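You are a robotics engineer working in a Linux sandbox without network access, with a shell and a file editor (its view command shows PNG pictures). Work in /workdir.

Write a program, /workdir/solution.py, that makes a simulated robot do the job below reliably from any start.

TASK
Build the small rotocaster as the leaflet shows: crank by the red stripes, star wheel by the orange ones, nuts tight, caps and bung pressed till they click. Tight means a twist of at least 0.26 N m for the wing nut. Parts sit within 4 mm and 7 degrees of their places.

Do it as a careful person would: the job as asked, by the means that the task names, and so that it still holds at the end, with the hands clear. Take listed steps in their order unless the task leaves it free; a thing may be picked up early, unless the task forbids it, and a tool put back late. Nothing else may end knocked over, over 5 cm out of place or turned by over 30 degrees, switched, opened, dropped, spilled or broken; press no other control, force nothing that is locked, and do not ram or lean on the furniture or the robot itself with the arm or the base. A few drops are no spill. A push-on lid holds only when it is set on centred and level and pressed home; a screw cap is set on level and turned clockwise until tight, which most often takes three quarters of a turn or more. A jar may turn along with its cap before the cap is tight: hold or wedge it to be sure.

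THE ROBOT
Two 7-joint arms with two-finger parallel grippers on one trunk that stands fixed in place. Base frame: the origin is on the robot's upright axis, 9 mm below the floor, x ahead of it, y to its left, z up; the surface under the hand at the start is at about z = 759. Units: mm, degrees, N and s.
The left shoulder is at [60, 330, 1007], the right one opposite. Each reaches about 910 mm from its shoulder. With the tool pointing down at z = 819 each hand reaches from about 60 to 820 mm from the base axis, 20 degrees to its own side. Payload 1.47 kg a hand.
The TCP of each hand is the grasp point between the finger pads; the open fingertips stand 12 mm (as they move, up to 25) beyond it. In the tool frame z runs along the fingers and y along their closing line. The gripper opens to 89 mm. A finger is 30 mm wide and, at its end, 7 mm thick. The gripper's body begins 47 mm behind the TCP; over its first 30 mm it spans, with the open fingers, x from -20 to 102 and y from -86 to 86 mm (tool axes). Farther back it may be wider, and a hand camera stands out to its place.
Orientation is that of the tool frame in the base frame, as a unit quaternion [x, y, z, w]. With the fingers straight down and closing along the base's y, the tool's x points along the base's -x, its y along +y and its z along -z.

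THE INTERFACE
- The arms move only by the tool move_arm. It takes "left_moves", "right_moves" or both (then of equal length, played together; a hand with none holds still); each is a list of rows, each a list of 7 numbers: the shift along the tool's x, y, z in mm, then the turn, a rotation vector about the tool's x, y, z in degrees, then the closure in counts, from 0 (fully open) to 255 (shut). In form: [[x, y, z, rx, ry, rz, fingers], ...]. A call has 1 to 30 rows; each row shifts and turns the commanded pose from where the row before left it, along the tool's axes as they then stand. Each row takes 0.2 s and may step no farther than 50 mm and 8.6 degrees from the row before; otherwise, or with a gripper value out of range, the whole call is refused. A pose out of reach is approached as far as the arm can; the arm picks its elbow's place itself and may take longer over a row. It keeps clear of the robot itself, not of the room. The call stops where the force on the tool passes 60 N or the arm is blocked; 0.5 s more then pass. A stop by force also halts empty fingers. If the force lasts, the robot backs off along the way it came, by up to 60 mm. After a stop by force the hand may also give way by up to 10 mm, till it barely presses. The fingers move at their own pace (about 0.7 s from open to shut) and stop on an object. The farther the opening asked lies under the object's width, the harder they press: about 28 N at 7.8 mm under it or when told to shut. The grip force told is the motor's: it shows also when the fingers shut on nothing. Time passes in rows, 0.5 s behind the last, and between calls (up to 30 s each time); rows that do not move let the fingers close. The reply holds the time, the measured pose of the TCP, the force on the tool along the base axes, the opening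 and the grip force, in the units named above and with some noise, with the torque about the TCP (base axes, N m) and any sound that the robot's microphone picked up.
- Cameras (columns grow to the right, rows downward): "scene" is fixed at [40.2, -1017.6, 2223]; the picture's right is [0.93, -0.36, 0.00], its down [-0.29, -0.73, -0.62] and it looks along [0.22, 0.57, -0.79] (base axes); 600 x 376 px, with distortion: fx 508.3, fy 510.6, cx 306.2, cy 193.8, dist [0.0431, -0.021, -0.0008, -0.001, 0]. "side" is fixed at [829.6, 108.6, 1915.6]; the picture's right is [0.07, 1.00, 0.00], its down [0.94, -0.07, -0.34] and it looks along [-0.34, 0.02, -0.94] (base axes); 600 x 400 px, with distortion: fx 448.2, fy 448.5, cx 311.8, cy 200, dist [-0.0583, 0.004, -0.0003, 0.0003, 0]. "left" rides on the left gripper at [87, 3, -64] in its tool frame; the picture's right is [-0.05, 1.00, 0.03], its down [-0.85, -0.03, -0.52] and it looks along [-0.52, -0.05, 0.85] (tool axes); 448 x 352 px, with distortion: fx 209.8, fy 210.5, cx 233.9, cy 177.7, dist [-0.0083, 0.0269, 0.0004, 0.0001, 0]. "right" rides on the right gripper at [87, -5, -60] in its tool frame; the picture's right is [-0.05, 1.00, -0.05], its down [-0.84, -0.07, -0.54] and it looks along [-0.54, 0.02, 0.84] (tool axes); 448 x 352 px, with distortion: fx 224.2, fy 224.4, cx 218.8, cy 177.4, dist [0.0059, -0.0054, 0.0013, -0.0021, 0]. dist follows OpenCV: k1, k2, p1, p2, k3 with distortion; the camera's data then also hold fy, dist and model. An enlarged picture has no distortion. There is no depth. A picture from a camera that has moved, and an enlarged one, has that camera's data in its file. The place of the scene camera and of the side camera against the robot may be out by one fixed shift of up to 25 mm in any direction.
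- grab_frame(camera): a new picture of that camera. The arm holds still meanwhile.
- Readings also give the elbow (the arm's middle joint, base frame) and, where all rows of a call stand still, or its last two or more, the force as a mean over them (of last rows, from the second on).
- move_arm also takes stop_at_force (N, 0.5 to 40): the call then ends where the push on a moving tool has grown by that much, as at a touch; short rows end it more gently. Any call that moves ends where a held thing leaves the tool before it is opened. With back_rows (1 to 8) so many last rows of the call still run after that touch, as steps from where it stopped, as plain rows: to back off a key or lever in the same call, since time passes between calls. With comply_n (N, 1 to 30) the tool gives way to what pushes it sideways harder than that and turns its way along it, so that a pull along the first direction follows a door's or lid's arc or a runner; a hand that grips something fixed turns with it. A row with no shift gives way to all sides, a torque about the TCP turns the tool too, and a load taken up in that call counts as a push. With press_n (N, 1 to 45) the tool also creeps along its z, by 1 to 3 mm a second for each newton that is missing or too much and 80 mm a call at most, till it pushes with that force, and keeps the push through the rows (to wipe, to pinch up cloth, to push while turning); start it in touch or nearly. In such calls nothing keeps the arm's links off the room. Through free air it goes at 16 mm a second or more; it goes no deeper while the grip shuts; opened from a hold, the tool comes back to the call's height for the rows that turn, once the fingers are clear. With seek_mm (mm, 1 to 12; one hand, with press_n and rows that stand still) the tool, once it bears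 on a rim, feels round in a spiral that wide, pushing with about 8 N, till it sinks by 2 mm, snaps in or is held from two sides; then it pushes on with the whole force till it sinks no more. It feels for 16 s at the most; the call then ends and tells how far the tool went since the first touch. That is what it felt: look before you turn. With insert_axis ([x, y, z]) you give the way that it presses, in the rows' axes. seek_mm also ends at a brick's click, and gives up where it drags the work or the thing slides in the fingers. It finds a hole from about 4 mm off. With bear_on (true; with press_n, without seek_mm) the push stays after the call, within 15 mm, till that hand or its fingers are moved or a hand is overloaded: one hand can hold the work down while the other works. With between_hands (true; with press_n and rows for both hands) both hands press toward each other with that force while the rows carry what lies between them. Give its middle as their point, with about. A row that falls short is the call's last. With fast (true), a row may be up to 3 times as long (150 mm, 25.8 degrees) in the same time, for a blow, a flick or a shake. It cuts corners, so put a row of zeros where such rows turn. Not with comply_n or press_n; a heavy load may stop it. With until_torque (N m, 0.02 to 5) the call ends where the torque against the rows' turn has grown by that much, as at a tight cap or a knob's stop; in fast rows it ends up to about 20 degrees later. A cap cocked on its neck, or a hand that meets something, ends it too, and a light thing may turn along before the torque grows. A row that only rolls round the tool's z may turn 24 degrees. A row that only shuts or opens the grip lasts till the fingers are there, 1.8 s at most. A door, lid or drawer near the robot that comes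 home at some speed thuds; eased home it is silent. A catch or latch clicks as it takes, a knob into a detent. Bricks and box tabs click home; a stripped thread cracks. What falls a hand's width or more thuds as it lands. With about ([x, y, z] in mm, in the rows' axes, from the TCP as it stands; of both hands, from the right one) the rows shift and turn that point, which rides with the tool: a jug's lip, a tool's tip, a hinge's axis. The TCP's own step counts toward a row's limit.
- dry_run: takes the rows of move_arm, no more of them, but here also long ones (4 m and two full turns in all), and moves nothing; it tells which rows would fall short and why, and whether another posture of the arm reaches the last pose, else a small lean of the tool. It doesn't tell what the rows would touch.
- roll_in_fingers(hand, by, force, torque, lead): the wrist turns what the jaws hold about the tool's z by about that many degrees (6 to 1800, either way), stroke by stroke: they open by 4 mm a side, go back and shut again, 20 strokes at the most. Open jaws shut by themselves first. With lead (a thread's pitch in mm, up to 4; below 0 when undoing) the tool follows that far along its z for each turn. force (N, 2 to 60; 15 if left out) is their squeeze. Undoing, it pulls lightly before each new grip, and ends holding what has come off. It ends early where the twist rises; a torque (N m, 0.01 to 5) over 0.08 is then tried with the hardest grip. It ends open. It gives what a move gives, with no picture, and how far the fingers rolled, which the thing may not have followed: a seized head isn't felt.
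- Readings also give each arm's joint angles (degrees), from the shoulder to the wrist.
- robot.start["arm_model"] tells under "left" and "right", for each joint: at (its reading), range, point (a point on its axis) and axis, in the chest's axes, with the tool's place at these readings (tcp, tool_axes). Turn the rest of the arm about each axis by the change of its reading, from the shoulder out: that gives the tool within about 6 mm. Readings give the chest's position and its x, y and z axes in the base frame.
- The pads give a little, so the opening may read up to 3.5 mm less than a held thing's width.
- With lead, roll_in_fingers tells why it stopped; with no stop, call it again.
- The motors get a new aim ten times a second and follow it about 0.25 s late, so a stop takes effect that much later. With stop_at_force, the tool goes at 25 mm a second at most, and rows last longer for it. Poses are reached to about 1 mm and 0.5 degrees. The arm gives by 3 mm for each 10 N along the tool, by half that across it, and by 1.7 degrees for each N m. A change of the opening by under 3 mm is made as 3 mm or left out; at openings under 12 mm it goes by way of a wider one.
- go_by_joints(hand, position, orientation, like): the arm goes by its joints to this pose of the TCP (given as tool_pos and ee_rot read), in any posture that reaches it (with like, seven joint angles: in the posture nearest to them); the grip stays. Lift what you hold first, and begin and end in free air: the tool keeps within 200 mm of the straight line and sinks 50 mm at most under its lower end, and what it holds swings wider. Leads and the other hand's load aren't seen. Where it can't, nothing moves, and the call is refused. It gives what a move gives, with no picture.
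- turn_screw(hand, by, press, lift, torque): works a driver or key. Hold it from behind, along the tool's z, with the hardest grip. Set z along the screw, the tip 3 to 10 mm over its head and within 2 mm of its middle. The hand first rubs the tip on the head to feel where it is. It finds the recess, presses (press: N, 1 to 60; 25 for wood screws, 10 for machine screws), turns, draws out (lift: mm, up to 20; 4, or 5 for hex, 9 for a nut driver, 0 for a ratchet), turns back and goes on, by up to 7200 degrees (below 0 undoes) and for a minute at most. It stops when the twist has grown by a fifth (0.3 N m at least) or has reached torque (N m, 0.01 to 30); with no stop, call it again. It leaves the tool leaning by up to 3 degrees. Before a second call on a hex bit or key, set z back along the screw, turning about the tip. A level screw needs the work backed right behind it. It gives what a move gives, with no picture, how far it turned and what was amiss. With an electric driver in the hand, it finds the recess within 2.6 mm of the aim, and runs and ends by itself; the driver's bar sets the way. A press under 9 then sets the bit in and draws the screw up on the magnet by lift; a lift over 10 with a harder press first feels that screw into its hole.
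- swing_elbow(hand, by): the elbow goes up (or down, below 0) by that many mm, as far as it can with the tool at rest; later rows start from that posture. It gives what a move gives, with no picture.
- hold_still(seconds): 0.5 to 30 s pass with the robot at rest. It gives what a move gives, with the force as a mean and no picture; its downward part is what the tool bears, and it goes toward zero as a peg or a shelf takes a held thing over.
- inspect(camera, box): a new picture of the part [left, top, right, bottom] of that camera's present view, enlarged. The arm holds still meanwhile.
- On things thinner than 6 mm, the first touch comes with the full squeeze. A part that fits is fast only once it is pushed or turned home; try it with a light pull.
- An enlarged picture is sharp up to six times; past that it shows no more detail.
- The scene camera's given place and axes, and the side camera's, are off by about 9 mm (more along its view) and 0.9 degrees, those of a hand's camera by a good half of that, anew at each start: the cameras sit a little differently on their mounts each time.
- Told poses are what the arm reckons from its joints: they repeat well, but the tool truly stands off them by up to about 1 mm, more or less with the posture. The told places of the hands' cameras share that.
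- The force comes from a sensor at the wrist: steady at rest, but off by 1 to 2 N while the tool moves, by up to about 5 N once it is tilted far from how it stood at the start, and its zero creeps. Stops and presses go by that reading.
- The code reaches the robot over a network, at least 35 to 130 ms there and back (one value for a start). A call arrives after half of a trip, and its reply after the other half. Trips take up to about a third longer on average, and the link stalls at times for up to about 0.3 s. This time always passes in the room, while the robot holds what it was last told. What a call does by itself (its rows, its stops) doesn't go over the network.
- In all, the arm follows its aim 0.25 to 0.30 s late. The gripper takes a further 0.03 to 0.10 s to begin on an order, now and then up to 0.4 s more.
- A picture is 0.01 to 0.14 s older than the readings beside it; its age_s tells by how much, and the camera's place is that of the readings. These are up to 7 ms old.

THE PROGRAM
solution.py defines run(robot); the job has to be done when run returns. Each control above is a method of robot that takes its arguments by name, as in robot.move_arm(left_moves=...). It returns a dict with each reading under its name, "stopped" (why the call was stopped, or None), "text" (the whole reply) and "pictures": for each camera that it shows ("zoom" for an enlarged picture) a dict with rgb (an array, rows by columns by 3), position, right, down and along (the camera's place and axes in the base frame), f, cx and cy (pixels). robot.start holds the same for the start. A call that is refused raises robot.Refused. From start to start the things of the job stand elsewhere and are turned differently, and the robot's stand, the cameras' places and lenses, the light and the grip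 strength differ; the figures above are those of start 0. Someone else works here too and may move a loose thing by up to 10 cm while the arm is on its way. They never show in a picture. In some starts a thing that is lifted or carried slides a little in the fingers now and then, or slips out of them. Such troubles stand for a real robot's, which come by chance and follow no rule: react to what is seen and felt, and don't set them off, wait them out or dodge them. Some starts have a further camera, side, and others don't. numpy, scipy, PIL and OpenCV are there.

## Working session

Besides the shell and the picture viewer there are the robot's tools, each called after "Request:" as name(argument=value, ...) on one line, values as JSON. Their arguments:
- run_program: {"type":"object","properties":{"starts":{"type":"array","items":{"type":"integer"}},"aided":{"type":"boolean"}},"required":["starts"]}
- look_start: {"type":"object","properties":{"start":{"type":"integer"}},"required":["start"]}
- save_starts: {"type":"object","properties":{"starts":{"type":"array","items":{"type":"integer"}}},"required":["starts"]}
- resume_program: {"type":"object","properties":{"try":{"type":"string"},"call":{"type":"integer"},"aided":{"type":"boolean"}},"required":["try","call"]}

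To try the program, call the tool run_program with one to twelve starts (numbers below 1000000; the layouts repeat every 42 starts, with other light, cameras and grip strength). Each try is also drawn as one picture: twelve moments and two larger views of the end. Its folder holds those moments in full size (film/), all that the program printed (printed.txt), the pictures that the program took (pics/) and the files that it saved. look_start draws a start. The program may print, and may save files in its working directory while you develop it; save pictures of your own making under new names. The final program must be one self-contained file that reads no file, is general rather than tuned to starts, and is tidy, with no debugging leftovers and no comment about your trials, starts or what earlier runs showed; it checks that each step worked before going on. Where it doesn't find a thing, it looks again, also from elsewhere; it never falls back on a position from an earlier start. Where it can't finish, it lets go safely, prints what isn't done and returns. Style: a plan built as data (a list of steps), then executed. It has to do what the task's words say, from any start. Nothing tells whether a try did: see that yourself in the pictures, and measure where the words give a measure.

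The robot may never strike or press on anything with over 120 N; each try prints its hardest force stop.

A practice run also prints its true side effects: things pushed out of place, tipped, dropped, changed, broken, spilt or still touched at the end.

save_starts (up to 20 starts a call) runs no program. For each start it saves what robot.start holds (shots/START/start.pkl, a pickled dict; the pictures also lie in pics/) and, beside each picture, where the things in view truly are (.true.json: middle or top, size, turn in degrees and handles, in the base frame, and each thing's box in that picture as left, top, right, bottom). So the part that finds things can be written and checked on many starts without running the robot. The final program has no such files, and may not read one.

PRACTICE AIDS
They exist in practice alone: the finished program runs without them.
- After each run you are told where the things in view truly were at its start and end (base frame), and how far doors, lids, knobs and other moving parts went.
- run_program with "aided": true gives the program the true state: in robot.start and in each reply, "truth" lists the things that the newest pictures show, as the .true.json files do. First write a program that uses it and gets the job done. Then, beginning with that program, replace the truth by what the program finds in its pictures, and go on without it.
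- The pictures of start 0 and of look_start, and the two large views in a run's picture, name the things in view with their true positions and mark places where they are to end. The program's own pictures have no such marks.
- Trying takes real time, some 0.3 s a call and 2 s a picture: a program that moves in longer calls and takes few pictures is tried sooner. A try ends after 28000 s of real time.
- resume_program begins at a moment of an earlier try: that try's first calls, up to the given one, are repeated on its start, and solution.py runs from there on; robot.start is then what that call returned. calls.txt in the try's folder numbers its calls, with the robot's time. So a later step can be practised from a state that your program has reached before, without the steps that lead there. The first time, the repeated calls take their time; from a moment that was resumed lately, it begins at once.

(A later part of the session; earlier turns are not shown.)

```bash
cd /workdir; ls; ls src; wc -l src/*.py solution.py; cat src/hh_finishing.py
```

```text
dev
pics
runs
shots
solution.py
src
start0
a_geometry.py
b_parts.py
c_vision.py
cc_spotting.py
d_arm.py
e_bench.py
f_survey.py
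g_planning.py
h_handling.py
hh_finishing.py
i_plan.py
   234 src/a_geometry.py
   101 src/b_parts.py
   204 src/c_vision.py
   230 src/cc_spotting.py
   342 src/d_arm.py
   202 src/e_bench.py
   371 src/f_survey.py
   255 src/g_planning.py
   475 src/h_handling.py
   241 src/hh_finishing.py
   131 src/i_plan.py
  2969 solution.py
  5755 total
# ---------------------------------------------------------------------------
# Making parts fast, and checking them
# ---------------------------------------------------------------------------

TIGHT = 0.26  # N m
PITCH, STUD_END = 1.0, 9  # the studs' thread, and how far they stand over the batten
JUST_CLEAR = 1.4  # how far over the batten a nut is run down to
LEANING = 4  # N, on a nut while it is turned
WINGS_FREE = 50  # the opening at which the fingers pass round a nut's wings


def offset_from_place(thing, host_pose):
    """How a thing is shifted and turned off its place, in the host's axes; a round one's place turns with it."""
    within = inverse(host_pose) @ thing.pose
    if thing.name in ("wing nut", "bung", "peg"):
        thing.place = pose(thing.place[:3, 3], turn(Z * heading(within[:3, 0])))
    return min((twist_between(thing.place, T) for T in alike(thing, within)), key=np.linalg.norm)


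def seen_in_place(bench, step, views, proud):
    """Whether the views show the part in its place, or at most `proud` mm short of it; notes where it is if so."""
    thing, host = bench.placed[step.label], bench.placed[step.host]
    screens, spread = bench.screens(thing), np.repeat([1.5, min(80 / thing.shape.radius, 2)], 3)

    def measure(host_pose):
        shift, tilt = offset_from_place(thing, host_pose).reshape(2, 3)
        excused = step.way * np.clip(shift @ step.way, -proud, 0)
        return excused, shift - excused, np.linalg.norm(tilt)

    excused = measure(host.pose)[0]
    starts = host.pose @ shifted(thing.place, excused), thing.pose
    fits = [fit(thing.shape, T, views, spread, screens, 5) for T in starts]
    borne = [support(thing.shape, T, views, screens) for T in fits]
    thing.pose = fits[int(borne[1] > borne[0] + 0.15)]
    excused, shift, tilt = measure(host_in(bench, views, host, thing.place))
    leeway, play = 1.25 if len(views) > 1 else 1, np.array(step.play)
    seen = max(borne) > SEEN and np.linalg.norm(shift) < 4 * leeway and tilt < 5.2 * leeway
    thing.pose = host.pose @ shifted(thing.place, excused + np.clip(shift, -play, play)) if seen else starts[0]
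    return seen


def check_closely(bench, step, proud=0):
    """Looks from several sides whether the part sits in its place, and if not, how it lies."""
    thing = bench.placed[step.label]
    views = look_round(bench, thing)
    if views and not seen_in_place(bench, step, views, proud):
        found = examine(bench, thing, views) > CREDIBLE
        lies = thing.pose
        if not (found and seen_in_place(bench, step, views, proud)):
            thing.pose, thing.astray, bench.doubted = lies, not found, True
            bench.unbuild(thing)
            raise Trouble(f"the {thing.name} doesn't sit in its place")


def check(bench, step, proud=0):
    thing = bench.placed[step.label]
    if not seen_in_place(bench, step, [bench.active.look(thing.corners, 1.8)], proud) and not thing.fast:
        check_closely(bench, step, proud)


def release(bench, step, proud=0):
    if bench.active.load:
        let_go(bench, bench.active)
        check(bench, step, proud)


def reseat(bench, step):
    """Pushes a part home again if it has crept along its axle."""
    thing = bench.placed[step.label]
    release(bench, step)
    for _ in range(3):
        check_closely(bench, step, OVERSHOOT)
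        crept, way = -offset_from_place(thing, thing.host.pose)[:3] @ step.way, thing.host.pose[:3, :3] @ step.way
        if crept < FINISHES[step.finish].proud:
            return
        transfer = Planner(bench, thing).pick_up()
        if transfer and take(bench, thing, transfer):
            feel_in(transfer.arm, shifted(transfer.arm.tool, way * crept), way, FINISHES[step.finish].nudge)
            transfer.arm.ease(way)
            let_go(bench, transfer.arm)
            find_host(bench, transfer.arm, thing.host)
    raise Trouble(f"the {thing.name} doesn't stay on its axle")


def press_home(bench, step):
    """Presses on the part with the shut fingers till it clicks."""
    thing = bench.placed[step.label]
    thing.fast |= any("snap" in arm.heard for arm in bench.arms)
    release(bench, step, 0 if thing.fast else FINISHES[step.finish].proud)
    if thing.fast:
        return
    top = carry(thing.pose, Z * thing.shape.vertices[:, 2].max())
    arm = touch(bench, thing, fingertips_on(thing, top, (0, -10, 10, -20, 20)))
    for force, rock in [(12, 0), (20, 0), (28, 0), (36, 0), (45, 0), (45, 1.5), (45, 3), (53, 0)]:
        if "snap" not in arm.heard:
            arm.press(-Z, force, [shifted(arm.yielded(-Z), rock * aside) for aside in (X, Y, -X, -Y, 0 * Z)])
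    arm.ease(-Z)
    arm.move(shifted(arm.aim, Z * 15), stride=5)
    arm.set_gap(60)
    withdraw(bench, arm)
    thing.fast = "snap" in arm.heard
    check(bench, step)
    if not thing.fast:
        bench.unbuild(thing)
        raise Trouble(f"the {thing.name} didn't click")


def nut_height(nut):
    """How far the nut stands above the batten."""
    return (nut.pose - nut.host.pose @ nut.place)[2, 3]


def find_wings(bench, nut, view):
    """Turns the nut's pose to where the view shows its wings."""
    screens, turned = bench.screens(nut), [nut.pose @ pose(R=turn(Z * yaw)) for yaw in range(0, 180, 15)]
    score, T = ranked(nut.shape, turned, [view], screens, KINDS[nut.name])[0]
    if score > PLAUSIBLE:
        nut.pose = pose(nut.pose[:3, 3], turn(Z * heading(T[:3, 0])))


def at_wings(bench, nut, yaw):
    """The tool's pose for holding the nut's wings, turned about as the yaw says."""
    wings = heading(nut.pose[:3, 0])
    return pose(nut.pose[:3, 3] + Z * (13 * bench.scale + tip_reach(3)), tool_axes(yaw + wrap(2 * (wings - yaw)) / 2))


def shut_on_wings(arm):
    arm.tare()
    if not 1.5 < arm.grip(0) < 5.5:
        raise Trouble("the fingers missed the nut's wings")


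def open_from_wings(arm):
    arm.move(arm.tool, stride=3)
    arm.grip(WINGS_FREE)


@contextlib.contextmanager
def holding_nut(bench, step):
    """Has a hand hold the step's nut on its stud, and let go of it afterward."""
    arm, nut = bench.active, bench.placed[step.label]
    if not arm.load:
        arm, T = easiest(bench, [at_wings(bench, nut, yaw) for yaw in (0, 180)], WINGS_FREE, nut)
        arm.set_gap(WINGS_FREE)
        bench.travel(arm, bench.over(arm, T, 35))
        find_host(bench, arm, nut.host)
        find_wings(bench, nut, arm.look(nut.corners, 1.8))
        check(bench, step, STUD_END)
        T = at_wings(bench, nut, heading(T[:3, 0]))
        arm.settle(shifted(T, Z * 12), Z * 25, -Z)
        if arm.advance(-Z, 12, 5):
            raise Trouble("the fingers met something on their way round the nut")
    try:
        if arm.load:
            start_thread(bench, nut)
        else:
            shut_on_wings(arm)
        yield nut
    finally:
        open_from_wings(arm)
    withdraw(bench, arm)
    check(bench, step, STUD_END)


def twist(bench, nut, by, pace, **options):
    """Turns the nut clockwise, leaning on it lightly, stroke by stroke; True if that was stopped."""
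    arm, sense = bench.active, np.sign(by)
    while by * sense > 2:
        room = arm.room_to_roll(sense)
        if room < min(abs(by), 15):
            open_from_wings(arm)
            T = at_wings(bench, nut, heading(arm.tool[:3, 0]))
            arm.move(*[shifted(T, Z) @ pose(R=turn(-Z * sense * back)) for back in (0, 90, 180)])
            arm.move(T @ pose(R=turn(Z * 180)))
            shut_on_wings(arm)
            room += 180
        stroke, centre = min(abs(by), room, 28 * pace), nut.pose[:3, 3]
        turns = np.linspace(0, sense * stroke, int(np.ceil(stroke / pace)) + 1)[1:]
        path = [pose(centre, turn(-Z * a)) @ shifted(arm.aim, -centre) for a in turns]
        stopped = arm.press(-Z, LEANING, path, 2, **options)
        sunk = sense * (room - arm.room_to_roll(sense)) * PITCH / 360
        nut.pose, by = pose(centre - Z * sunk, turn(Z * heading(arm.tool[:3, 0]))), by - turns[-1]
        if stopped:
            return True
    return False


def start_thread(bench, nut):
    """Gives the nut its first turn, and notes if it drops by more than the thread and the frame's give account for."""
    arm = bench.active
    arm.press(-Z, LEANING, rest=8)
    nut.pose, arm.load = arm.tool @ arm.hold, None
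    if nut_height(nut) > JUST_CLEAR + 2:
        twist(bench, nut, np.clip(arm.room_to_roll(1), 0, 220), 8, until_torque=0.25)
        nut.pose[2, 3] = min(nut.pose[2, 3], (arm.tool @ arm.hold)[2, 3] + 0.8)


def screw_down(bench, step, torque=-np.inf, back_off=0):
    """Runs the nut down till it is just clear of the batten, and then on till it resists with this torque.

    If it has met the batten, it is turned back by `back_off` degrees.
    """
    with holding_nut(bench, step) as nut:
        arm, gently = bench.active, True
        met = nut_height(nut) > JUST_CLEAR + 1 and all(
            twist(bench, nut, 360 * (nut_height(nut) - JUST_CLEAR) / PITCH, 8, until_torque=0.25) for _ in range(3))
        if nut_height(nut) > JUST_CLEAR + 2.5:
            raise Trouble("the nut doesn't run down its stud")
        for count in itertools.count():
            if arm.twist >= torque:
                break
            if count > 90 or nut_height(nut) < -3:
                raise Trouble("the nut doesn't get tight")
            stopped = twist(bench, nut, 4.5, 1.2) if gently else twist(bench, nut, 36, 3, until_torque=0.15)
            gently = stopped or arm.twist > 0.08
        nut.fast |= torque > TIGHT
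        if met or torque > 0:
            twist(bench, nut, -back_off, 8)


def run_down(bench, step):
    """Runs the first nut down, and backs it off if it lifts the batten's other end."""
    batten = bench.placed["batten"]
    screw_down(bench, step, back_off=720)
    for _ in range(2):
        T = fit(batten.shape, batten.pose, look_round(bench, batten), [1, 1, 3, 3, 3, 0.5], bench.screens(batten), 9)
        if angle(T[:3, 2], batten.pose[:3, 2]) < 2:
            break
        with holding_nut(bench, step) as nut:
            twist(bench, nut, -360, 8)


# How a part is made fast, how hard it is nudged into its place before, and how proud of that it may stand then.
# One nut alone tips the batten: so the first is only run down, and the second backed off from its first touch,
# before they are tightened in turn.
Finish = collections.namedtuple("Finish", "action nudge proud")
FINISHES = {"set": Finish(release, 7, 2), "push": Finish(release, 6, 2.5), "reseat": Finish(reseat, 5, 2.6),
            "click": Finish(press_home, 6, 3.8), "plug": Finish(press_home, 8, 7),
            "run down": Finish(run_down, 4, 8),
            "touch down": Finish(functools.partial(screw_down, torque=0.45 * TIGHT, back_off=80), 4, 8),
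            "tighten": Finish(functools.partial(screw_down, torque=1.5 * TIGHT), 4, 8)}
```

```bash
cd /workdir; cat dev/build.py; cat dev/log.py; tail -20 solution.py
```

```text
import glob,sys,os
os.chdir('/workdir')
def text(): return '\n\n'.join(open(f).read() for f in sorted(glob.glob('/workdir/src/*.py')))
if __name__=='__main__':
    t=text()
    open('dev/sol.py','w').write(t)
    open('dev/soldev.py','w').write(t+'\n\n'+open('dev/log.py').read())
    for f in sys.argv[1:]: t+='\n\n'+(f if '=' in f else open(f).read())
    open('solution.py','w').write(t)
import pickle,time as _t,traceback as _tb,os as _os,re as _re,builtins as _bi
_T0=_t.time(); _V=[]; _S=[]; _N=[0]
def _log(*a):
    with open('log.txt','a') as f: _bi.print(f'[{_t.time()-_T0:.0f}s c{_N[0]} p{len(_V)}]',*[round(float(x),2) if isinstance(x,(float,np.floating)) else x for x in a],file=f)
def print(*a): _log('PRINT',*a); _bi.print(f'c{_N[0]}',*a)
np.set_printoptions(precision=2,suppress=True,linewidth=200)
class _Robot:
    def __init__(s,r,start): s.r=r; s.start=start; s.Refused=r.Refused
    def __getattr__(s,n):
        def f(**k):
            if _os.path.exists('/workdir/STOP') or _t.time()-_T0>_LIMIT: raise RuntimeError('stopped')
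            try: o=getattr(s.r,n)(**k)
            except s.Refused as e: _log(' REFUSED',n,str(e)[:200]); raise
            _N[0]+=1
            with open('texts.txt','a') as g: _bi.print(_N[0],n,{a:b for a,b in k.items() if 'moves' not in a},'\n',o['text'],file=g)
            if n in('grab_frame','inspect'): return o
            side=k.get('hand') or ('left' if 'left_moves' in k else 'right')
            known=('left_','right_','chest','clock','text','pictures','stopped','left joints','right joints','truth','hardest','stops so')
            extra={a:str(v)[:170] for a,v in o.items() if not a.startswith(known)}
            opt={a:b for a,b in k.items() if 'moves' not in a and a not in('hand','insert_axis','position','like','orientation','about')}
            if o.get('stopped') or extra or 'press_n' in opt or 'until_torque' in opt or n!='move_arm':
                _log('  ',n[:4],side[0],opt,'->',(o.get('stopped') or '')[:110],extra or '',np.array(o[side+'_tool_pos']),'F',np.array(o[side+'_contact_force']),'M',np.array(o[side+'_moment']),'g',o[side+'_finger_gap'])
            return o
        return f
def _keep(rgb):
    with open('rgb.bin','ab') as f:
        data=cv2.imencode('.png',rgb.round().clip(0,255).astype(np.uint8))[1].tobytes(); at=f.tell(); f.write(data); return at,len(data)
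_pic=Arm.picture
def _picture(self,window=None):
    v=_pic(self,window); v.number=len(_V)
    _V.append(dict(name='wide' if window is None else 'zoom',side=self.side,K=v.K,rgb=_keep(v.rgb),carrier=v.carrier,told=v.told,jacobian=v.jacobian,mount=self.told_mount,cal=self.mount,gap=self.gap,things=[(t.name,t.pose) for t in _B[0].things],hold=self.hold if self.load else None,fits=[]))
    return v
Arm.picture=_picture
def _note(tag,thing,T,U,view):
    d=_V[view.number]; d['fits'].append((thing.name,T,U)); p=carry(T,thing.shape.middle); R=view.carrier[:3,:3]
    _log('   '+tag,thing.name,((carry(U@inverse(T),p)-p)@R).round(1),(rotvec(U@inverse(T))@R).round(1),'sup',support(thing.shape,U,[view],_B[0].screens(thing)))
def _wrap(name):
    def deco(g):
        f=globals()[name]; globals()[name]=lambda *a,**k: g(f,*a,**k)
    return deco
_look=Arm.look; _L=[None]
def _look2(self,*a): _L[0]=_look(self,*a); return _L[0]
Arm.look=_look2
@_wrap('sight')
def _(f,b,arm,t,*a):
    r=f(b,arm,t,*a); _note('sight',t,t.pose,r[0],_L[0]); return r
@_wrap('fit_in_hand')
def _(f,b,arm,v,*a):
    T=v.carrier@arm.hold
    try: return f(b,arm,v,*a)
    finally: _note('hand',arm.load,T,v.carrier@arm.hold,v)
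@_wrap('host_in')
def _(f,b,v,host,place):
    U=f(b,v,host,place); v and _note('host',host,host.pose,U,v[0]); return U
@_wrap('feel_in')
def _(f,*a):
    r=f(*a); _log('  SHORT',r); return r
@_wrap('twist')
def _(f,b,nut,by,pace,**k):
    r=f(b,nut,by,pace,**k); a=b.active; _log(' TWIST',by,pace,k,r,'h',nut_height(nut),'yaw',heading(a.tool[:3,0]),a.twist,a.gap); return r
@_wrap('take')
def _(f,b,t,p):
    _log(' take',t.name,p.arm.side,p.cost,[int(round(angle((T@inverse(p.hold))[:3,2],-Z))) for T in(p.start,p.goal)],'w',p.width,t.middle.round()); return f(b,t,p)
@_wrap('set_down')
def _(f,b,arm,T): _log(' set_down',T[:3,3].round()); return f(b,arm,T)
@_wrap('examine')
def _(f,b,t,*a):
    T=t.pose; r=f(b,t,*a); _log(' examine',t.name,r,t.middle.round(1),t.pose[2,:3])
    for d in _V[-3:]: d['fits'].append((t.name,T,t.pose))
    return r
@_wrap('candidates')
def _(f,b,n,v,thorough=False):
    th=thorough; r=f(b,n,v,th)
    if th or _S: _log(' cand',n,th,*[(round(float(s),2),T[:3,3].round().astype(int).tolist()) for s,T in r[:4]])
    return r
@_wrap('seen_in_place')
def _(f,b,step,views,proud):
    t=b.placed[step.label]; T=t.pose
    r=f(b,step,views,proud)
    for v in views: _V[v.number]['fits'].append((t.name,T,t.pose))
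    _log('  CHECK',len(views),bool(r),_M[0].round(1)); return r
@_wrap('find_wings')
def _(f,b,nut,v):
    h=heading(nut.pose[:3,0]); f(b,nut,v); _log('  WINGS',wrap(2*(heading(nut.pose[:3,0])-h))/2)
@_wrap('move_aside')
def _(f,b,t): _log('  ASIDE',t.name); f(b,t)
@_wrap('sweep')
def _(f,arm): _log('  SWEEP'); f(arm)
_M=[0]
@_wrap('offset_from_place')
def _(f,*a): _M[0]=f(*a); return _M[0]
@_wrap('carry_out')
def _(f,b,step,*later):
    if step is b.latest: return f(b,step)
    i=_CO[0]; _CO[0]+=1
    if RESUME and i<_AT[0]: return True
    if step.label==UNTIL: raise RuntimeError('until')
    _AT[0]=i; _state(b,step.label); return f(b,step,*later)
@_wrap('put_in')
def _(f,b,step):
    f(b,step); _state(b)
@_wrap('draw_out')
def _(f,arm,*a):
    f(arm,*a); _log('  DRAW fast',arm.load.fast)
@_wrap('take_bearings')
def _(f,b,k):
    r=f(b,k); _log('  BEARINGS',bool(r),b.scale,b.placed['board'].pose[:3,3] if b.placed else '',*[twist_between(a.told_mount,a.mount).round(1) for a in b.arms],*[a.joint_errors for a in b.arms]); return r
@_wrap('recover')
def _(f,b):
    f(b); _state(b)
@_wrap('survey')
def _(f,b):
    if not RESUME: f(b); _log('surveyed',b.scale,b.table,missing(b))
@_wrap('read_leaflet')
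def _(f,b):
    if not RESUME:
        b.caps=f(b); _log('leaflet',b.caps)
        leaf=b.named('leaflet')[0]; v=b.active.look(leaf.corners[:8],1.05); _V[-1]['name']='leaflet'
    return b.caps
@_wrap('blue_spread')
def _(f,*a):
    r=f(*a); _log(' blue',r); return r
_B=[None]; _AT=[0]; _CO=[0]
class _P(pickle.Pickler):
    def persistent_id(s,o):
        if isinstance(o,_Robot): return 'robot'
        if isinstance(o,Shape): return 'shape'
        if isinstance(o,View): return 'view'
        if isinstance(o,type) and o.__name__ in('Bench','Arm','Thing','Step'): return o.__name__
class _U(pickle.Unpickler):
    def persistent_load(s,i): return globals().get(i) if i[0].isupper() else None
def _state(b,label=''):
    import io,zlib; f=io.BytesIO(); sh,b.shapes=b.shapes,{}; _P(f).dump(b); b.shapes=sh
    _S.append(dict(label=label,step=_AT[0],bench=zlib.compress(f.getvalue(),1),scale=b.scale,table=b.table,call=_N[0],pic=len(_V)))
    _log('== STATE',label) if label else _log('  (state)')
def _thaw(s,fresh):
    import io,zlib; b=_U(io.BytesIO(zlib.decompress(s['bench']))).load()
    b.__dict__={**fresh.__dict__,**b.__dict__}
    for t in b.things:
        t.shape=b.shape(t.name); t.__dict__={**Thing(t.name,t.shape,t.pose).__dict__,**t.__dict__}
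    for a,o in zip(b.arms,fresh.arms): a.robot,a.lens=o.robot,o.lens; a.__dict__={**o.__dict__,**a.__dict__}
    return b
_run=run; _init=Bench.__init__
def _init2(self,robot):
    _init(self,robot); _B[0]=self
    if RESUME:
        s=[s for s in pickle.load(open(f'/workdir/runs/{RESUME[0]}/states.pkl','rb')) if s['call']==RESUME[1]][-1]
        self.__dict__=_thaw(s,self).__dict__; _N[0]=s['call']; _AT[0]=s['step']
Bench.__init__=_init2
RESUME=UNTIL=None; _LIMIT=3000
def run(robot):
    start=pickle.load(open(f'/workdir/runs/{RESUME[0]}/start.pkl','rb')) if RESUME else robot.start
    pickle.dump(dict(start),open('start.pkl','wb'))
    try: _run(_Robot(robot,start))
    except Exception: _log(_tb.format_exc()); print(_tb.format_exc()[-120:])
    finally:
        _state(_B[0],'end'); pickle.dump((_V,_S),open('data.pkl','wb')); pickle.dump(_S,open('states.pkl','wb')); print('real',round(_t.time()-_T0),'cpu',round(_t.process_time()),'pics',len(_V))
_run=run; _init=Bench.__init__
def _init2(self,robot):
    _init(self,robot); _B[0]=self
    if RESUME:
        s=[s for s in pickle.load(open(f'/workdir/runs/{RESUME[0]}/states.pkl','rb')) if s['call']==RESUME[1]][-1]
        self.__dict__=_thaw(s,self).__dict__; _N[0]=s['call']; _AT[0]=s['step']
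Bench.__init__=_init2
RESUME=UNTIL=None; _LIMIT=3000
def run(robot):
    start=pickle.load(open(f'/workdir/runs/{RESUME[0]}/start.pkl','rb')) if RESUME else robot.start
    pickle.dump(dict(start),open('start.pkl','wb'))
    try: _run(_Robot(robot,start))
    except Exception: _log(_tb.format_exc()); print(_tb.format_exc()[-120:])
    finally:
        _state(_B[0],'end'); pickle.dump((_V,_S),open('data.pkl','wb')); pickle.dump(_S,open('states.pkl','wb')); print('real',round(_t.time()-_T0),'cpu',round(_t.process_time()),'pics',len(_V))


_LIMIT=3000

RESUME=('055_start353',870)
```

Request:
resume_program(try="055_start353", call=870)

```text
start 353: the program ran to its end; ended at 1925 s after 341 calls; force stops 0; side effects: none; picture: runs/056_start353/film.png
truly, at the start (base frame, mm): caster base board middle [603.0, -72.0, 773.0], turned -5.0 degrees; upright middle [742.0, -258.0, 830.0], turned -167.0 degrees; frame rest middle [486.0, 505.0, 810.0], turned -100.0 degrees; upright middle [755.0, -316.0, 830.0], turned -167.0 degrees; frame rest middle [314.0, 436.0, 810.0], turned 60.0 degrees; striker peg middle [490.0, -666.0, 775.0], turned -164.0 degrees; outer frame middle [663.0, 307.0, 766.0], turned -85.0 degrees; inner frame middle [446.0, 275.0, 786.0], turned -178.0 degrees; star wheel middle [700.0, -487.0, 773.0], turned -82.0 degrees; crank middle [378.0, -624.0, 761.0], turned 38.0 degrees; lower mould half middle [516.0, -573.0, 765.0], turned -63.0 degrees; upper mould half middle [539.0, -408.0, 763.0], turned -153.0 degrees; clamp batten middle [360.0, -55.0, 757.0], turned -139.0 degrees; blue bearing cap middle [639.0, -469.0, 759.0], turned -70.0 degrees; blue bearing cap middle [603.0, -268.0, 759.0], turned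 150.0 degrees; black bearing cap middle [650.0, -549.0, 759.0], turned -37.0 degrees
truly, at the end (base frame, mm): caster base board middle [603.0, -72.0, 773.0], turned -5.0 degrees; upright middle [731.0, -83.0, 831.0], turned -95.0 degrees; frame rest middle [598.0, -138.0, 819.0], turned -5.0 degrees; upright middle [475.0, -62.0, 831.0], turned 85.0 degrees; frame rest middle [609.0, -5.0, 819.0], turned 175.0 degrees; striker peg middle [624.0, -74.0, 782.0], turned -179.0 degrees; outer frame middle [614.0, -73.0, 892.0], turned -5.0 degrees; inner frame middle [603.0, -82.0, 912.0], turned -5.0 degrees; star wheel middle [596.0, -168.0, 895.0], turned -5.0 degrees; crank middle [769.0, -113.0, 894.0], turned -5.0 degrees; lower mould half middle [605.0, -71.0, 897.0], turned -5.0 degrees; upper mould half middle [605.0, -72.0, 916.0], turned 175.0 degrees; clamp batten middle [605.0, -72.0, 932.0], turned 175.0 degrees; blue bearing cap middle [731.0, -83.0, 903.0], turned 85.0 degrees; blue bearing cap middle [475.0, -62.0, 903.0], turned 86.0 degrees; black bearing cap middle [597.0, -149.0, 903.0], turned 175.0 degrees
c1211 The rotocaster is built.
c1211 real 2204 cpu 15 pics 38
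```

```bash
cd /workdir; grep -E "TWIST|STATE|PRINT|CHECK|WINGS|snap" runs/056_start353/log.txt | cut -c1-170 | head -150; uptime; nproc
```

```text
[1026s c870 p0] == STATE first wing nut
[1044s c872 p0]  TWIST 131.8 8 {'until_torque': 0.25} False h 7.26 yaw -135.19 0.02 3.2
[1203s c914 p0]  TWIST 1178.63 8 {'until_torque': 0.25} False h 1.38 yaw -55.15 0.04 3.2
[1210s c919 p1]   CHECK 1 True [-0.3  0.2  1.9  0.4 -0.3 -0. ]
[1217s c926 p4] == STATE second wing nut
[1285s c964 p12]  TWIST 126.9 8 {'until_torque': 0.25} False h 7.03 yaw -129.81 -0.01 3.2
[1591s c1036 p12]  TWIST 2026.19 8 {'until_torque': 0.25} False h 1.38 yaw 2.32 0.03 3.2
[1597s c1037 p12]  TWIST 4.5 1.2 {} False h 1.37 yaw -2.04 0.03 3.2
[1607s c1038 p12]  TWIST 36 3 {'until_torque': 0.15} False h 1.27 yaw -38.04 0.03 3.2
[1617s c1039 p12]  TWIST 36 3 {'until_torque': 0.15} False h 1.18 yaw -74.13 0.04 3.2
[1628s c1040 p12]  TWIST 36 3 {'until_torque': 0.15} False h 1.08 yaw -109.93 0.03 3.2
[1649s c1047 p12]  TWIST 36 3 {'until_torque': 0.15} False h 0.97 yaw 34.1 0.02 3.2
[1660s c1048 p12]  TWIST 36 3 {'until_torque': 0.15} False h 0.87 yaw -1.92 0.03 3.2
[1672s c1049 p12]  TWIST 36 3 {'until_torque': 0.15} True h 0.79 yaw -30.61 -0.06 3.2
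[1678s c1050 p12]  TWIST 4.5 1.2 {} False h 0.78 yaw -34.89 0.08 3.5
[1681s c1051 p12]  TWIST 36 3 {'until_torque': 0.15} True h 0.78 yaw -37.06 -0.1 3.2
[1686s c1052 p12]  TWIST 4.5 1.2 {} False h 0.76 yaw -41.3 0.09 3.5
[1692s c1053 p12]  TWIST 4.5 1.2 {} False h 0.75 yaw -45.62 0.07 3.5
[1695s c1054 p12]  TWIST 36 3 {'until_torque': 0.15} True h 0.75 yaw -46.5 -0.09 3.2
[1700s c1055 p12]  TWIST 4.5 1.2 {} False h 0.74 yaw -50.65 0.09 3.5
[1706s c1056 p12]  TWIST 4.5 1.2 {} False h 0.73 yaw -55.52 0.11 3.5
[1712s c1057 p12]  TWIST 4.5 1.2 {} False h 0.71 yaw -59.72 0.12 3.5
[1721s c1058 p12]  TWIST -80 8 {} False h 0.93 yaw 19.83 -0.03 3.2
[1727s c1063 p13]   CHECK 1 True [-0.1  0.1  0.3 -0.8 -0.2  0. ]
[1727s c1063 p13] == STATE first wing nut
[1731s c1066 p15]   WINGS 0.18
[1732s c1067 p16]   CHECK 1 True [ 0.2  0.1  2.2 -0.   0.1  0. ]
[1742s c1073 p16]  TWIST 4.5 1.2 {} False h 2.14 yaw 120.02 0.02 3.2
[1752s c1074 p16]  TWIST 36 3 {'until_torque': 0.15} False h 2.05 yaw 83.86 0.02 3.2
[1762s c1075 p16]  TWIST 36 3 {'until_torque': 0.15} False h 1.95 yaw 47.82 0.02 3.2
[1772s c1076 p16]  TWIST 36 3 {'until_torque': 0.15} False h 1.85 yaw 12.09 0.02 3.2
[1783s c1077 p16]  TWIST 36 3 {'until_torque': 0.15} False h 1.76 yaw -23.98 0.02 3.2
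[1794s c1078 p16]  TWIST 36 3 {'until_torque': 0.15} False h 1.66 yaw -59.82 0.02 3.2
[1805s c1079 p16]  TWIST 36 3 {'until_torque': 0.15} False h 1.57 yaw -95.97 0.02 3.2
[1815s c1080 p16]  TWIST 36 3 {'until_torque': 0.15} False h 1.47 yaw -131.96 0.02 3.2
[1835s c1086 p16]  TWIST 36 3 {'until_torque': 0.15} False h 1.35 yaw 12.09 0.03 3.2
[1845s c1087 p16]  TWIST 36 3 {'until_torque': 0.15} False h 1.26 yaw -23.76 0.02 3.2
[1856s c1088 p16]  TWIST 36 3 {'until_torque': 0.15} False h 1.16 yaw -59.72 0.03 3.2
[1866s c1089 p16]  TWIST 36 3 {'until_torque': 0.15} False h 1.07 yaw -95.81 0.02 3.2
[1876s c1090 p16]  TWIST 36 3 {'until_torque': 0.15} False h 0.97 yaw -131.81 0.03 3.2
[1895s c1096 p16]  TWIST 36 3 {'until_torque': 0.15} False h 0.85 yaw 12.09 0.03 3.2
[1904s c1097 p16]  TWIST 36 3 {'until_torque': 0.15} False h 0.75 yaw -23.76 0.03 3.2
[1915s c1098 p16]  TWIST 36 3 {'until_torque': 0.15} False h 0.66 yaw -60.07 0.04 3.2
[1927s c1099 p16]  TWIST 36 3 {'until_torque': 0.15} False h 0.56 yaw -95.65 0.03 3.2
[1938s c1100 p16]  TWIST 36 3 {'until_torque': 0.15} False h 0.47 yaw -131.96 0.04 3.2
[1961s c1106 p16]  TWIST 36 3 {'until_torque': 0.15} False h 0.34 yaw 12.09 0.04 3.2
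[1972s c1107 p16]  TWIST 36 3 {'until_torque': 0.15} False h 0.25 yaw -23.76 0.04 3.2
[1985s c1108 p16]  TWIST 36 3 {'until_torque': 0.15} False h 0.15 yaw -59.87 0.08 3.5
[2001s c1109 p16]  TWIST 36 3 {'until_torque': 0.15} True h 0.08 yaw -87.7 0.03 3.5
[2007s c1110 p16]  TWIST 4.5 1.2 {} False h 0.07 yaw -91.59 0.22 3.5
[2014s c1111 p16]  TWIST 4.5 1.2 {} False h 0.06 yaw -95.97 0.24 3.5
[2020s c1112 p16]  TWIST 4.5 1.2 {} False h 0.05 yaw -100.52 0.28 3.5
[2026s c1113 p16]  TWIST 4.5 1.2 {} False h 0.03 yaw -104.92 0.34 3.5
[2032s c1114 p16]  TWIST 4.5 1.2 {} False h 0.02 yaw -109.19 0.36 3.5
[2038s c1115 p16]  TWIST 4.5 1.2 {} False h 0.01 yaw -113.48 0.39 3.5
[2038s c1115 p16]  TWIST 0 8 {} False h 0.01 yaw -113.48 0.39 3.5
[2045s c1120 p17]   CHECK 1 True [ 0.  -0.2  0.2  0.3  0.5  0. ]
[2045s c1120 p17] == STATE second wing nut
[2048s c1123 p19]   WINGS 1.11
[2049s c1124 p20]   CHECK 1 True [-0.3  0.2  0.2 -0.2 -0.   0. ]
[2061s c1130 p20]  TWIST 4.5 1.2 {} False h 0.21 yaw 17.05 0.42 3.5
[2061s c1130 p20]  TWIST 0 8 {} False h 0.21 yaw 17.05 0.42 3.5
[2069s c1135 p21]   CHECK 1 True [-0.3 -0.  -0.  -0.4 -0.   0. ]
[2069s c1135 p21] == STATE first wing nut
[2072s c1138 p23]   WINGS 0.05
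[2073s c1139 p24]   CHECK 1 True [ 0.3  0.3  0.5 -0.2 -0.1  0. ]
[2085s c1145 p24]  TWIST 4.5 1.2 {} False h 0.45 yaw 64.96 0.46 3.5
[2085s c1145 p24]  TWIST 0 8 {} False h 0.45 yaw 64.96 0.46 3.5
[2093s c1150 p25]   CHECK 1 True [ 0.6  0.3  0.5 -0.2  0.1 -0. ]
[2093s c1150 p25] == STATE bung
[2149s c1180 p31]   CHECK 1 True [-0.1  0.4  4.4 -0.2  1.5  0. ]
[2170s c1188 p31]    move r {'press_n': 20.7} ->  {'heard': 'snap'} [605.8 -71.1 976.6] F [-5.5 -2.8 20.9] M [-0.09  0.09  0.  ] g 0.0
[2184s c1194 p32]   CHECK 1 True [ 2.   0.1 -0.4  0.3  1.5 -0. ]
[2184s c1194 p32] == STATE crank
[2192s c1202 p35]   CHECK 3 True [ 1.   0.1 -0.3  4.1  0.8 -0.2]
[2192s c1202 p35] == STATE star wheel
[2200s c1208 p38]   CHECK 3 True [ 0.2 -0.8 -0.7 -0.2 -0.3 -0.4]
[2204s c1211 p38] PRINT The rotocaster is built.
[2204s c1211 p38] == STATE end
[2204s c1211 p38] PRINT real 2204 cpu 15 pics 38
 20:26:51 up 1 day,  9:38,  0 users,  load average: 0.13, 0.08, 0.01
2
```

View /workdir/runs/056_start353/film.png

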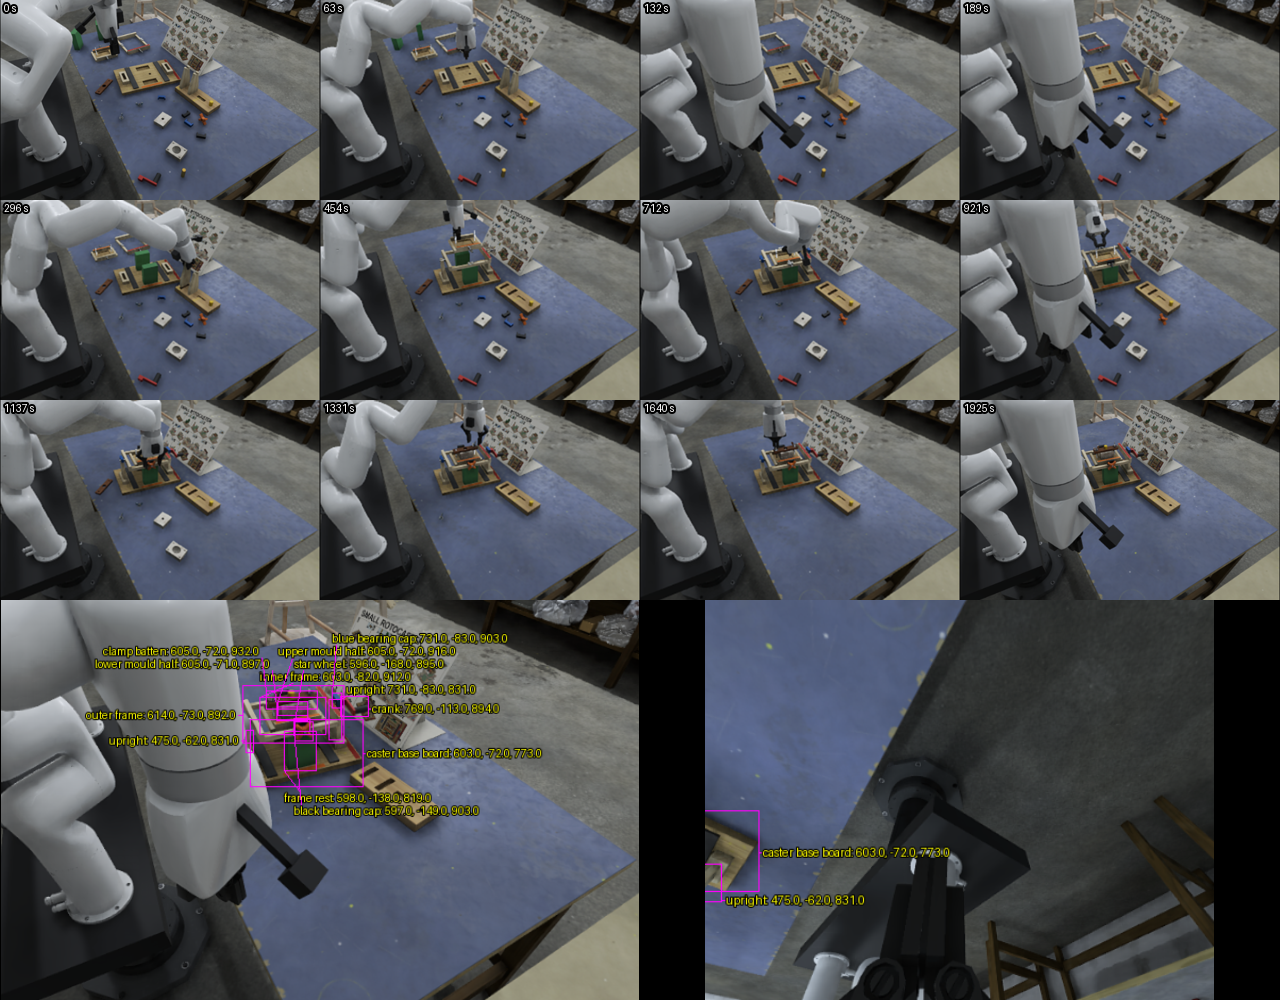

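```bash
cd /workdir; ls dev; cat dev/show.py; grep -nE "c9[4-9][0-9] |c10[0-9][0-9] " runs/055_start353/log.txt | grep -vE " move " | cut -c1-160 | head -40
```

```text
build.py
cal.py
cal2.py
cal3.py
cols.py
cr.py
dimfit.py
dims.py
drag.py
drag2.py
drift.py
drop.py
e.py
ed.py
ex.py
expo.py
fa.py
fb.py
fb2.py
fb3.py
fit_board.py
fit_parts.py
fuzz.py
hands.py
hands2.py
hstat.py
jo.py
layouts.pkl
leaf.png
lg.sh
lib0.py
log.py
meet.py
mem.py
mer.py
mont.py
mount0.pkl
nd.py
nh.py
nuts.sh
off.py
ortho.py
pl.py
plan_all.py
plan_odd.py
rd.py
reach.py
resid.py
shorts.py
show.py
sitecheck.py
sol.py
soldev.py
solold.py
stat.py
surv.py
surv2.py
sv.py
t.py
t1.py
t114.py
t2.py
t3.py
t30.py
t31.py
t4.py
t_.py
t_survey.py
tint.py
tmp.py
tmp2.py
tt.py
tt2.py
tt3.py
tt4.py
tx.py
wings.py
x1.py
x2.py
x3.py
from off import *
def show(run,idx,out='/tmp/s.png',k=1.5,cols=3,raw=False):
    D,S=data(f'/workdir/runs/{run}'); sc=S[-1]['scale']; sh={}; ims=[]
    def shape(n):
        if n not in sh: sh[n]=Shape(LEAFLET) if n=='leaflet' else Shape(SOLIDS[n],sc)
        return sh[n]
    for i in idx:
        d=D[i-1]; v=mkview(d); v.mount=d['cal']; last={}
        for n,T,U in d['fits']:
            if n in SOLIDS: last[n]=U
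        items=[] if raw else [(shape(n),U) for n,U in last.items()]
        im=overlay(v,items,k*448/v.size[0]); cv2.putText(im,f'p{i}',(4,18),0,.6,(0,255,255),2); ims.append(im)
    h=max(i.shape[0] for i in ims); w=max(i.shape[1] for i in ims); cols=min(cols,len(ims)); rows=-(-len(ims)//cols)
    M=np.zeros((rows*h,cols*w,3),np.uint8)
    for j,im in enumerate(ims): M[j//cols*h:j//cols*h+im.shape[0],j%cols*w:j%cols*w+im.shape[1]]=im
    cv2.imwrite(out,M)
if __name__=='__main__':
    a=sys.argv[2:]; o={}
    for x in [x for x in a if '=' in x]: o[x.split('=')[0]]=eval(x.split('=')[1])
    show(sys.argv[1],[int(x) for x in a if '=' not in x],**o)
511:[1602s c944 p166]  TWIST 2271.04 8 {'until_torque': 0.25} False h 1.41 yaw -115.96 0.03 3.2
512:[1609s c949 p167]    host inner frame [-0.7 -0.8  0.2] [0. 0. 0.] sup 0.88
513:[1609s c949 p167]   CHECK 1 True [-0.1 -0.3 -0.   0.1  0.4  0. ]
514:[1609s c949 p167] == STATE second wing nut
515:[1609s c949 p167]  take wing nut right 1.79 [0, 0] w 3.15 [ 372. -306.  762.]
516:[1612s c951 p167]    go_b r {} ->   [ 371.6 -307.3  838. ] F [0.  0.1 0.6] M [-0.02  0.    0.01] g 33.6
517:[1613s c952 p168]    sight wing nut [0.9 1.3 0. ] [ 0.  -0.  -6.5] sup 0.64
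518:[1615s c954 p168]    go_b r {} ->   [ 357.6 -299.5  882.9] F [-1.2  0.2  0.3] M [-0.04 -0.16 -0.04] g 0.0
519:[1618s c956 p169]    go_b r {} ->   [ 353.  -316.8  882.3] F [ 0.6 -0.6 -0.3] M [ 0.04  0.09 -0.03] g 0.0
520:[1620s c957 p170]  examine wing nut 0.6 [ 373.3 -306.9  762.1] [ 0.   -0.01  1.  ]
521:[1620s c957 p170]  take wing nut right 1.83 [1, 0] w 3.15 [ 373. -307.  762.]
522:[1623s c959 p170]    go_b r {} ->   [ 373.4 -307.6  838.6] F [-0.5  0.   0.7] M [-0.02 -0.06  0.01] g 32.6
523:[1623s c960 p171]    sight wing nut [-0.  -0.2 -0. ] [ 0.  -0.   0.3] sup 0.83
524:[1632s c969 p171]    go_b r {} ->   [ 545.1 -111.9 1046.4] F [-0.5  0.   0.6] M [-0.01 -0.08  0.  ] g 3.2
525:[1633s c970 p171]    go_b r {} ->   [ 553.   -67.4 1033.3] F [-0.3  0.4  0.5] M [-0.06 -0.05  0.01] g 3.2
526:[1634s c971 p172]    hand wing nut [ 0.2 -0.4 -0.2] [-0.4  0.3  1. ] sup 0.9
527:[1635s c972 p173]    sight inner frame [ 0.8 -0.7  0. ] [ 0. -0. -0.] sup 0.76
528:[1638s c976 p174]    hand wing nut [-0.1  0.   0.1] [-0.1 -0.1  0.1] sup 0.91
529:[1638s c976 p174]    host inner frame [0.5 0.4 0. ] [ 0.  0. -0.] sup 0.88
535:[1660s c983 p174]   SHORT 8.68
537:[1669s c987 p175]    hand wing nut [ 0.2 -0.1 -0.2] [-0.1 -0.  -0. ] sup 0.89
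538:[1669s c987 p175]    host inner frame [ 0.5  0.  -0.3] [ 0.  0. -0.] sup 0.9
544:[1693s c997 p175]   SHORT 8.8
546:[1702s c1001 p176]    hand wing nut [-0.  0. -0.] [-0.1  0.   0.1] sup 0.91
547:[1702s c1001 p176]    host inner frame [ 0.5  0.1 -0.2] [-0.  0. -0.] sup 0.92
553:[1722s c1008 p176]   SHORT 8.66
555:[1729s c1012 p177]    hand wing nut [ 0.1 -0.   0. ] [-0.1 -0.2  0. ] sup 0.89
556:[1729s c1012 p177]    host inner frame [ 0.6  0.1 -0.1] [-0.  0. -0.] sup 0.91
559:[1739s c1018 p177]   SHORT 9.27
561:[1747s c1022 p178]    hand wing nut [-0.1  0.   0. ] [-0.1  0.1  0. ] sup 0.87
562:[1747s c1022 p178]    host inner frame [ 0.6 -0.1 -0.3] [ 0.  0. -0.] sup 0.91
565:[1757s c1027 p178]   SHORT 8.74
567:[1765s c1031 p179]    hand wing nut [-0. -0.  0.] [-0.   0.1 -0. ] sup 0.91
568:[1765s c1031 p179]    host inner frame [ 0.7 -0.2 -0.2] [-0.  0. -0.] sup 0.91
574:[1785s c1038 p179]   SHORT 8.62
576:[1793s c1042 p180]    hand wing nut [ 0.  0. -0.] [-0. -0.  0.] sup 0.9
577:[1793s c1042 p180]    host inner frame [ 0.5  0.1 -0. ] [-0.  0. -0.] sup 0.89
580:[1800s c1045 p180]   SHORT 9.31
582:[1808s c1049 p181]    hand wing nut [ 0.1 -0.  -0. ] [-0.  -0.2  0. ] sup 0.89
583:[1808s c1049 p181]    host inner frame [ 0.7 -0.1 -0.2] [-0.  0.  0.] sup 0.91
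```

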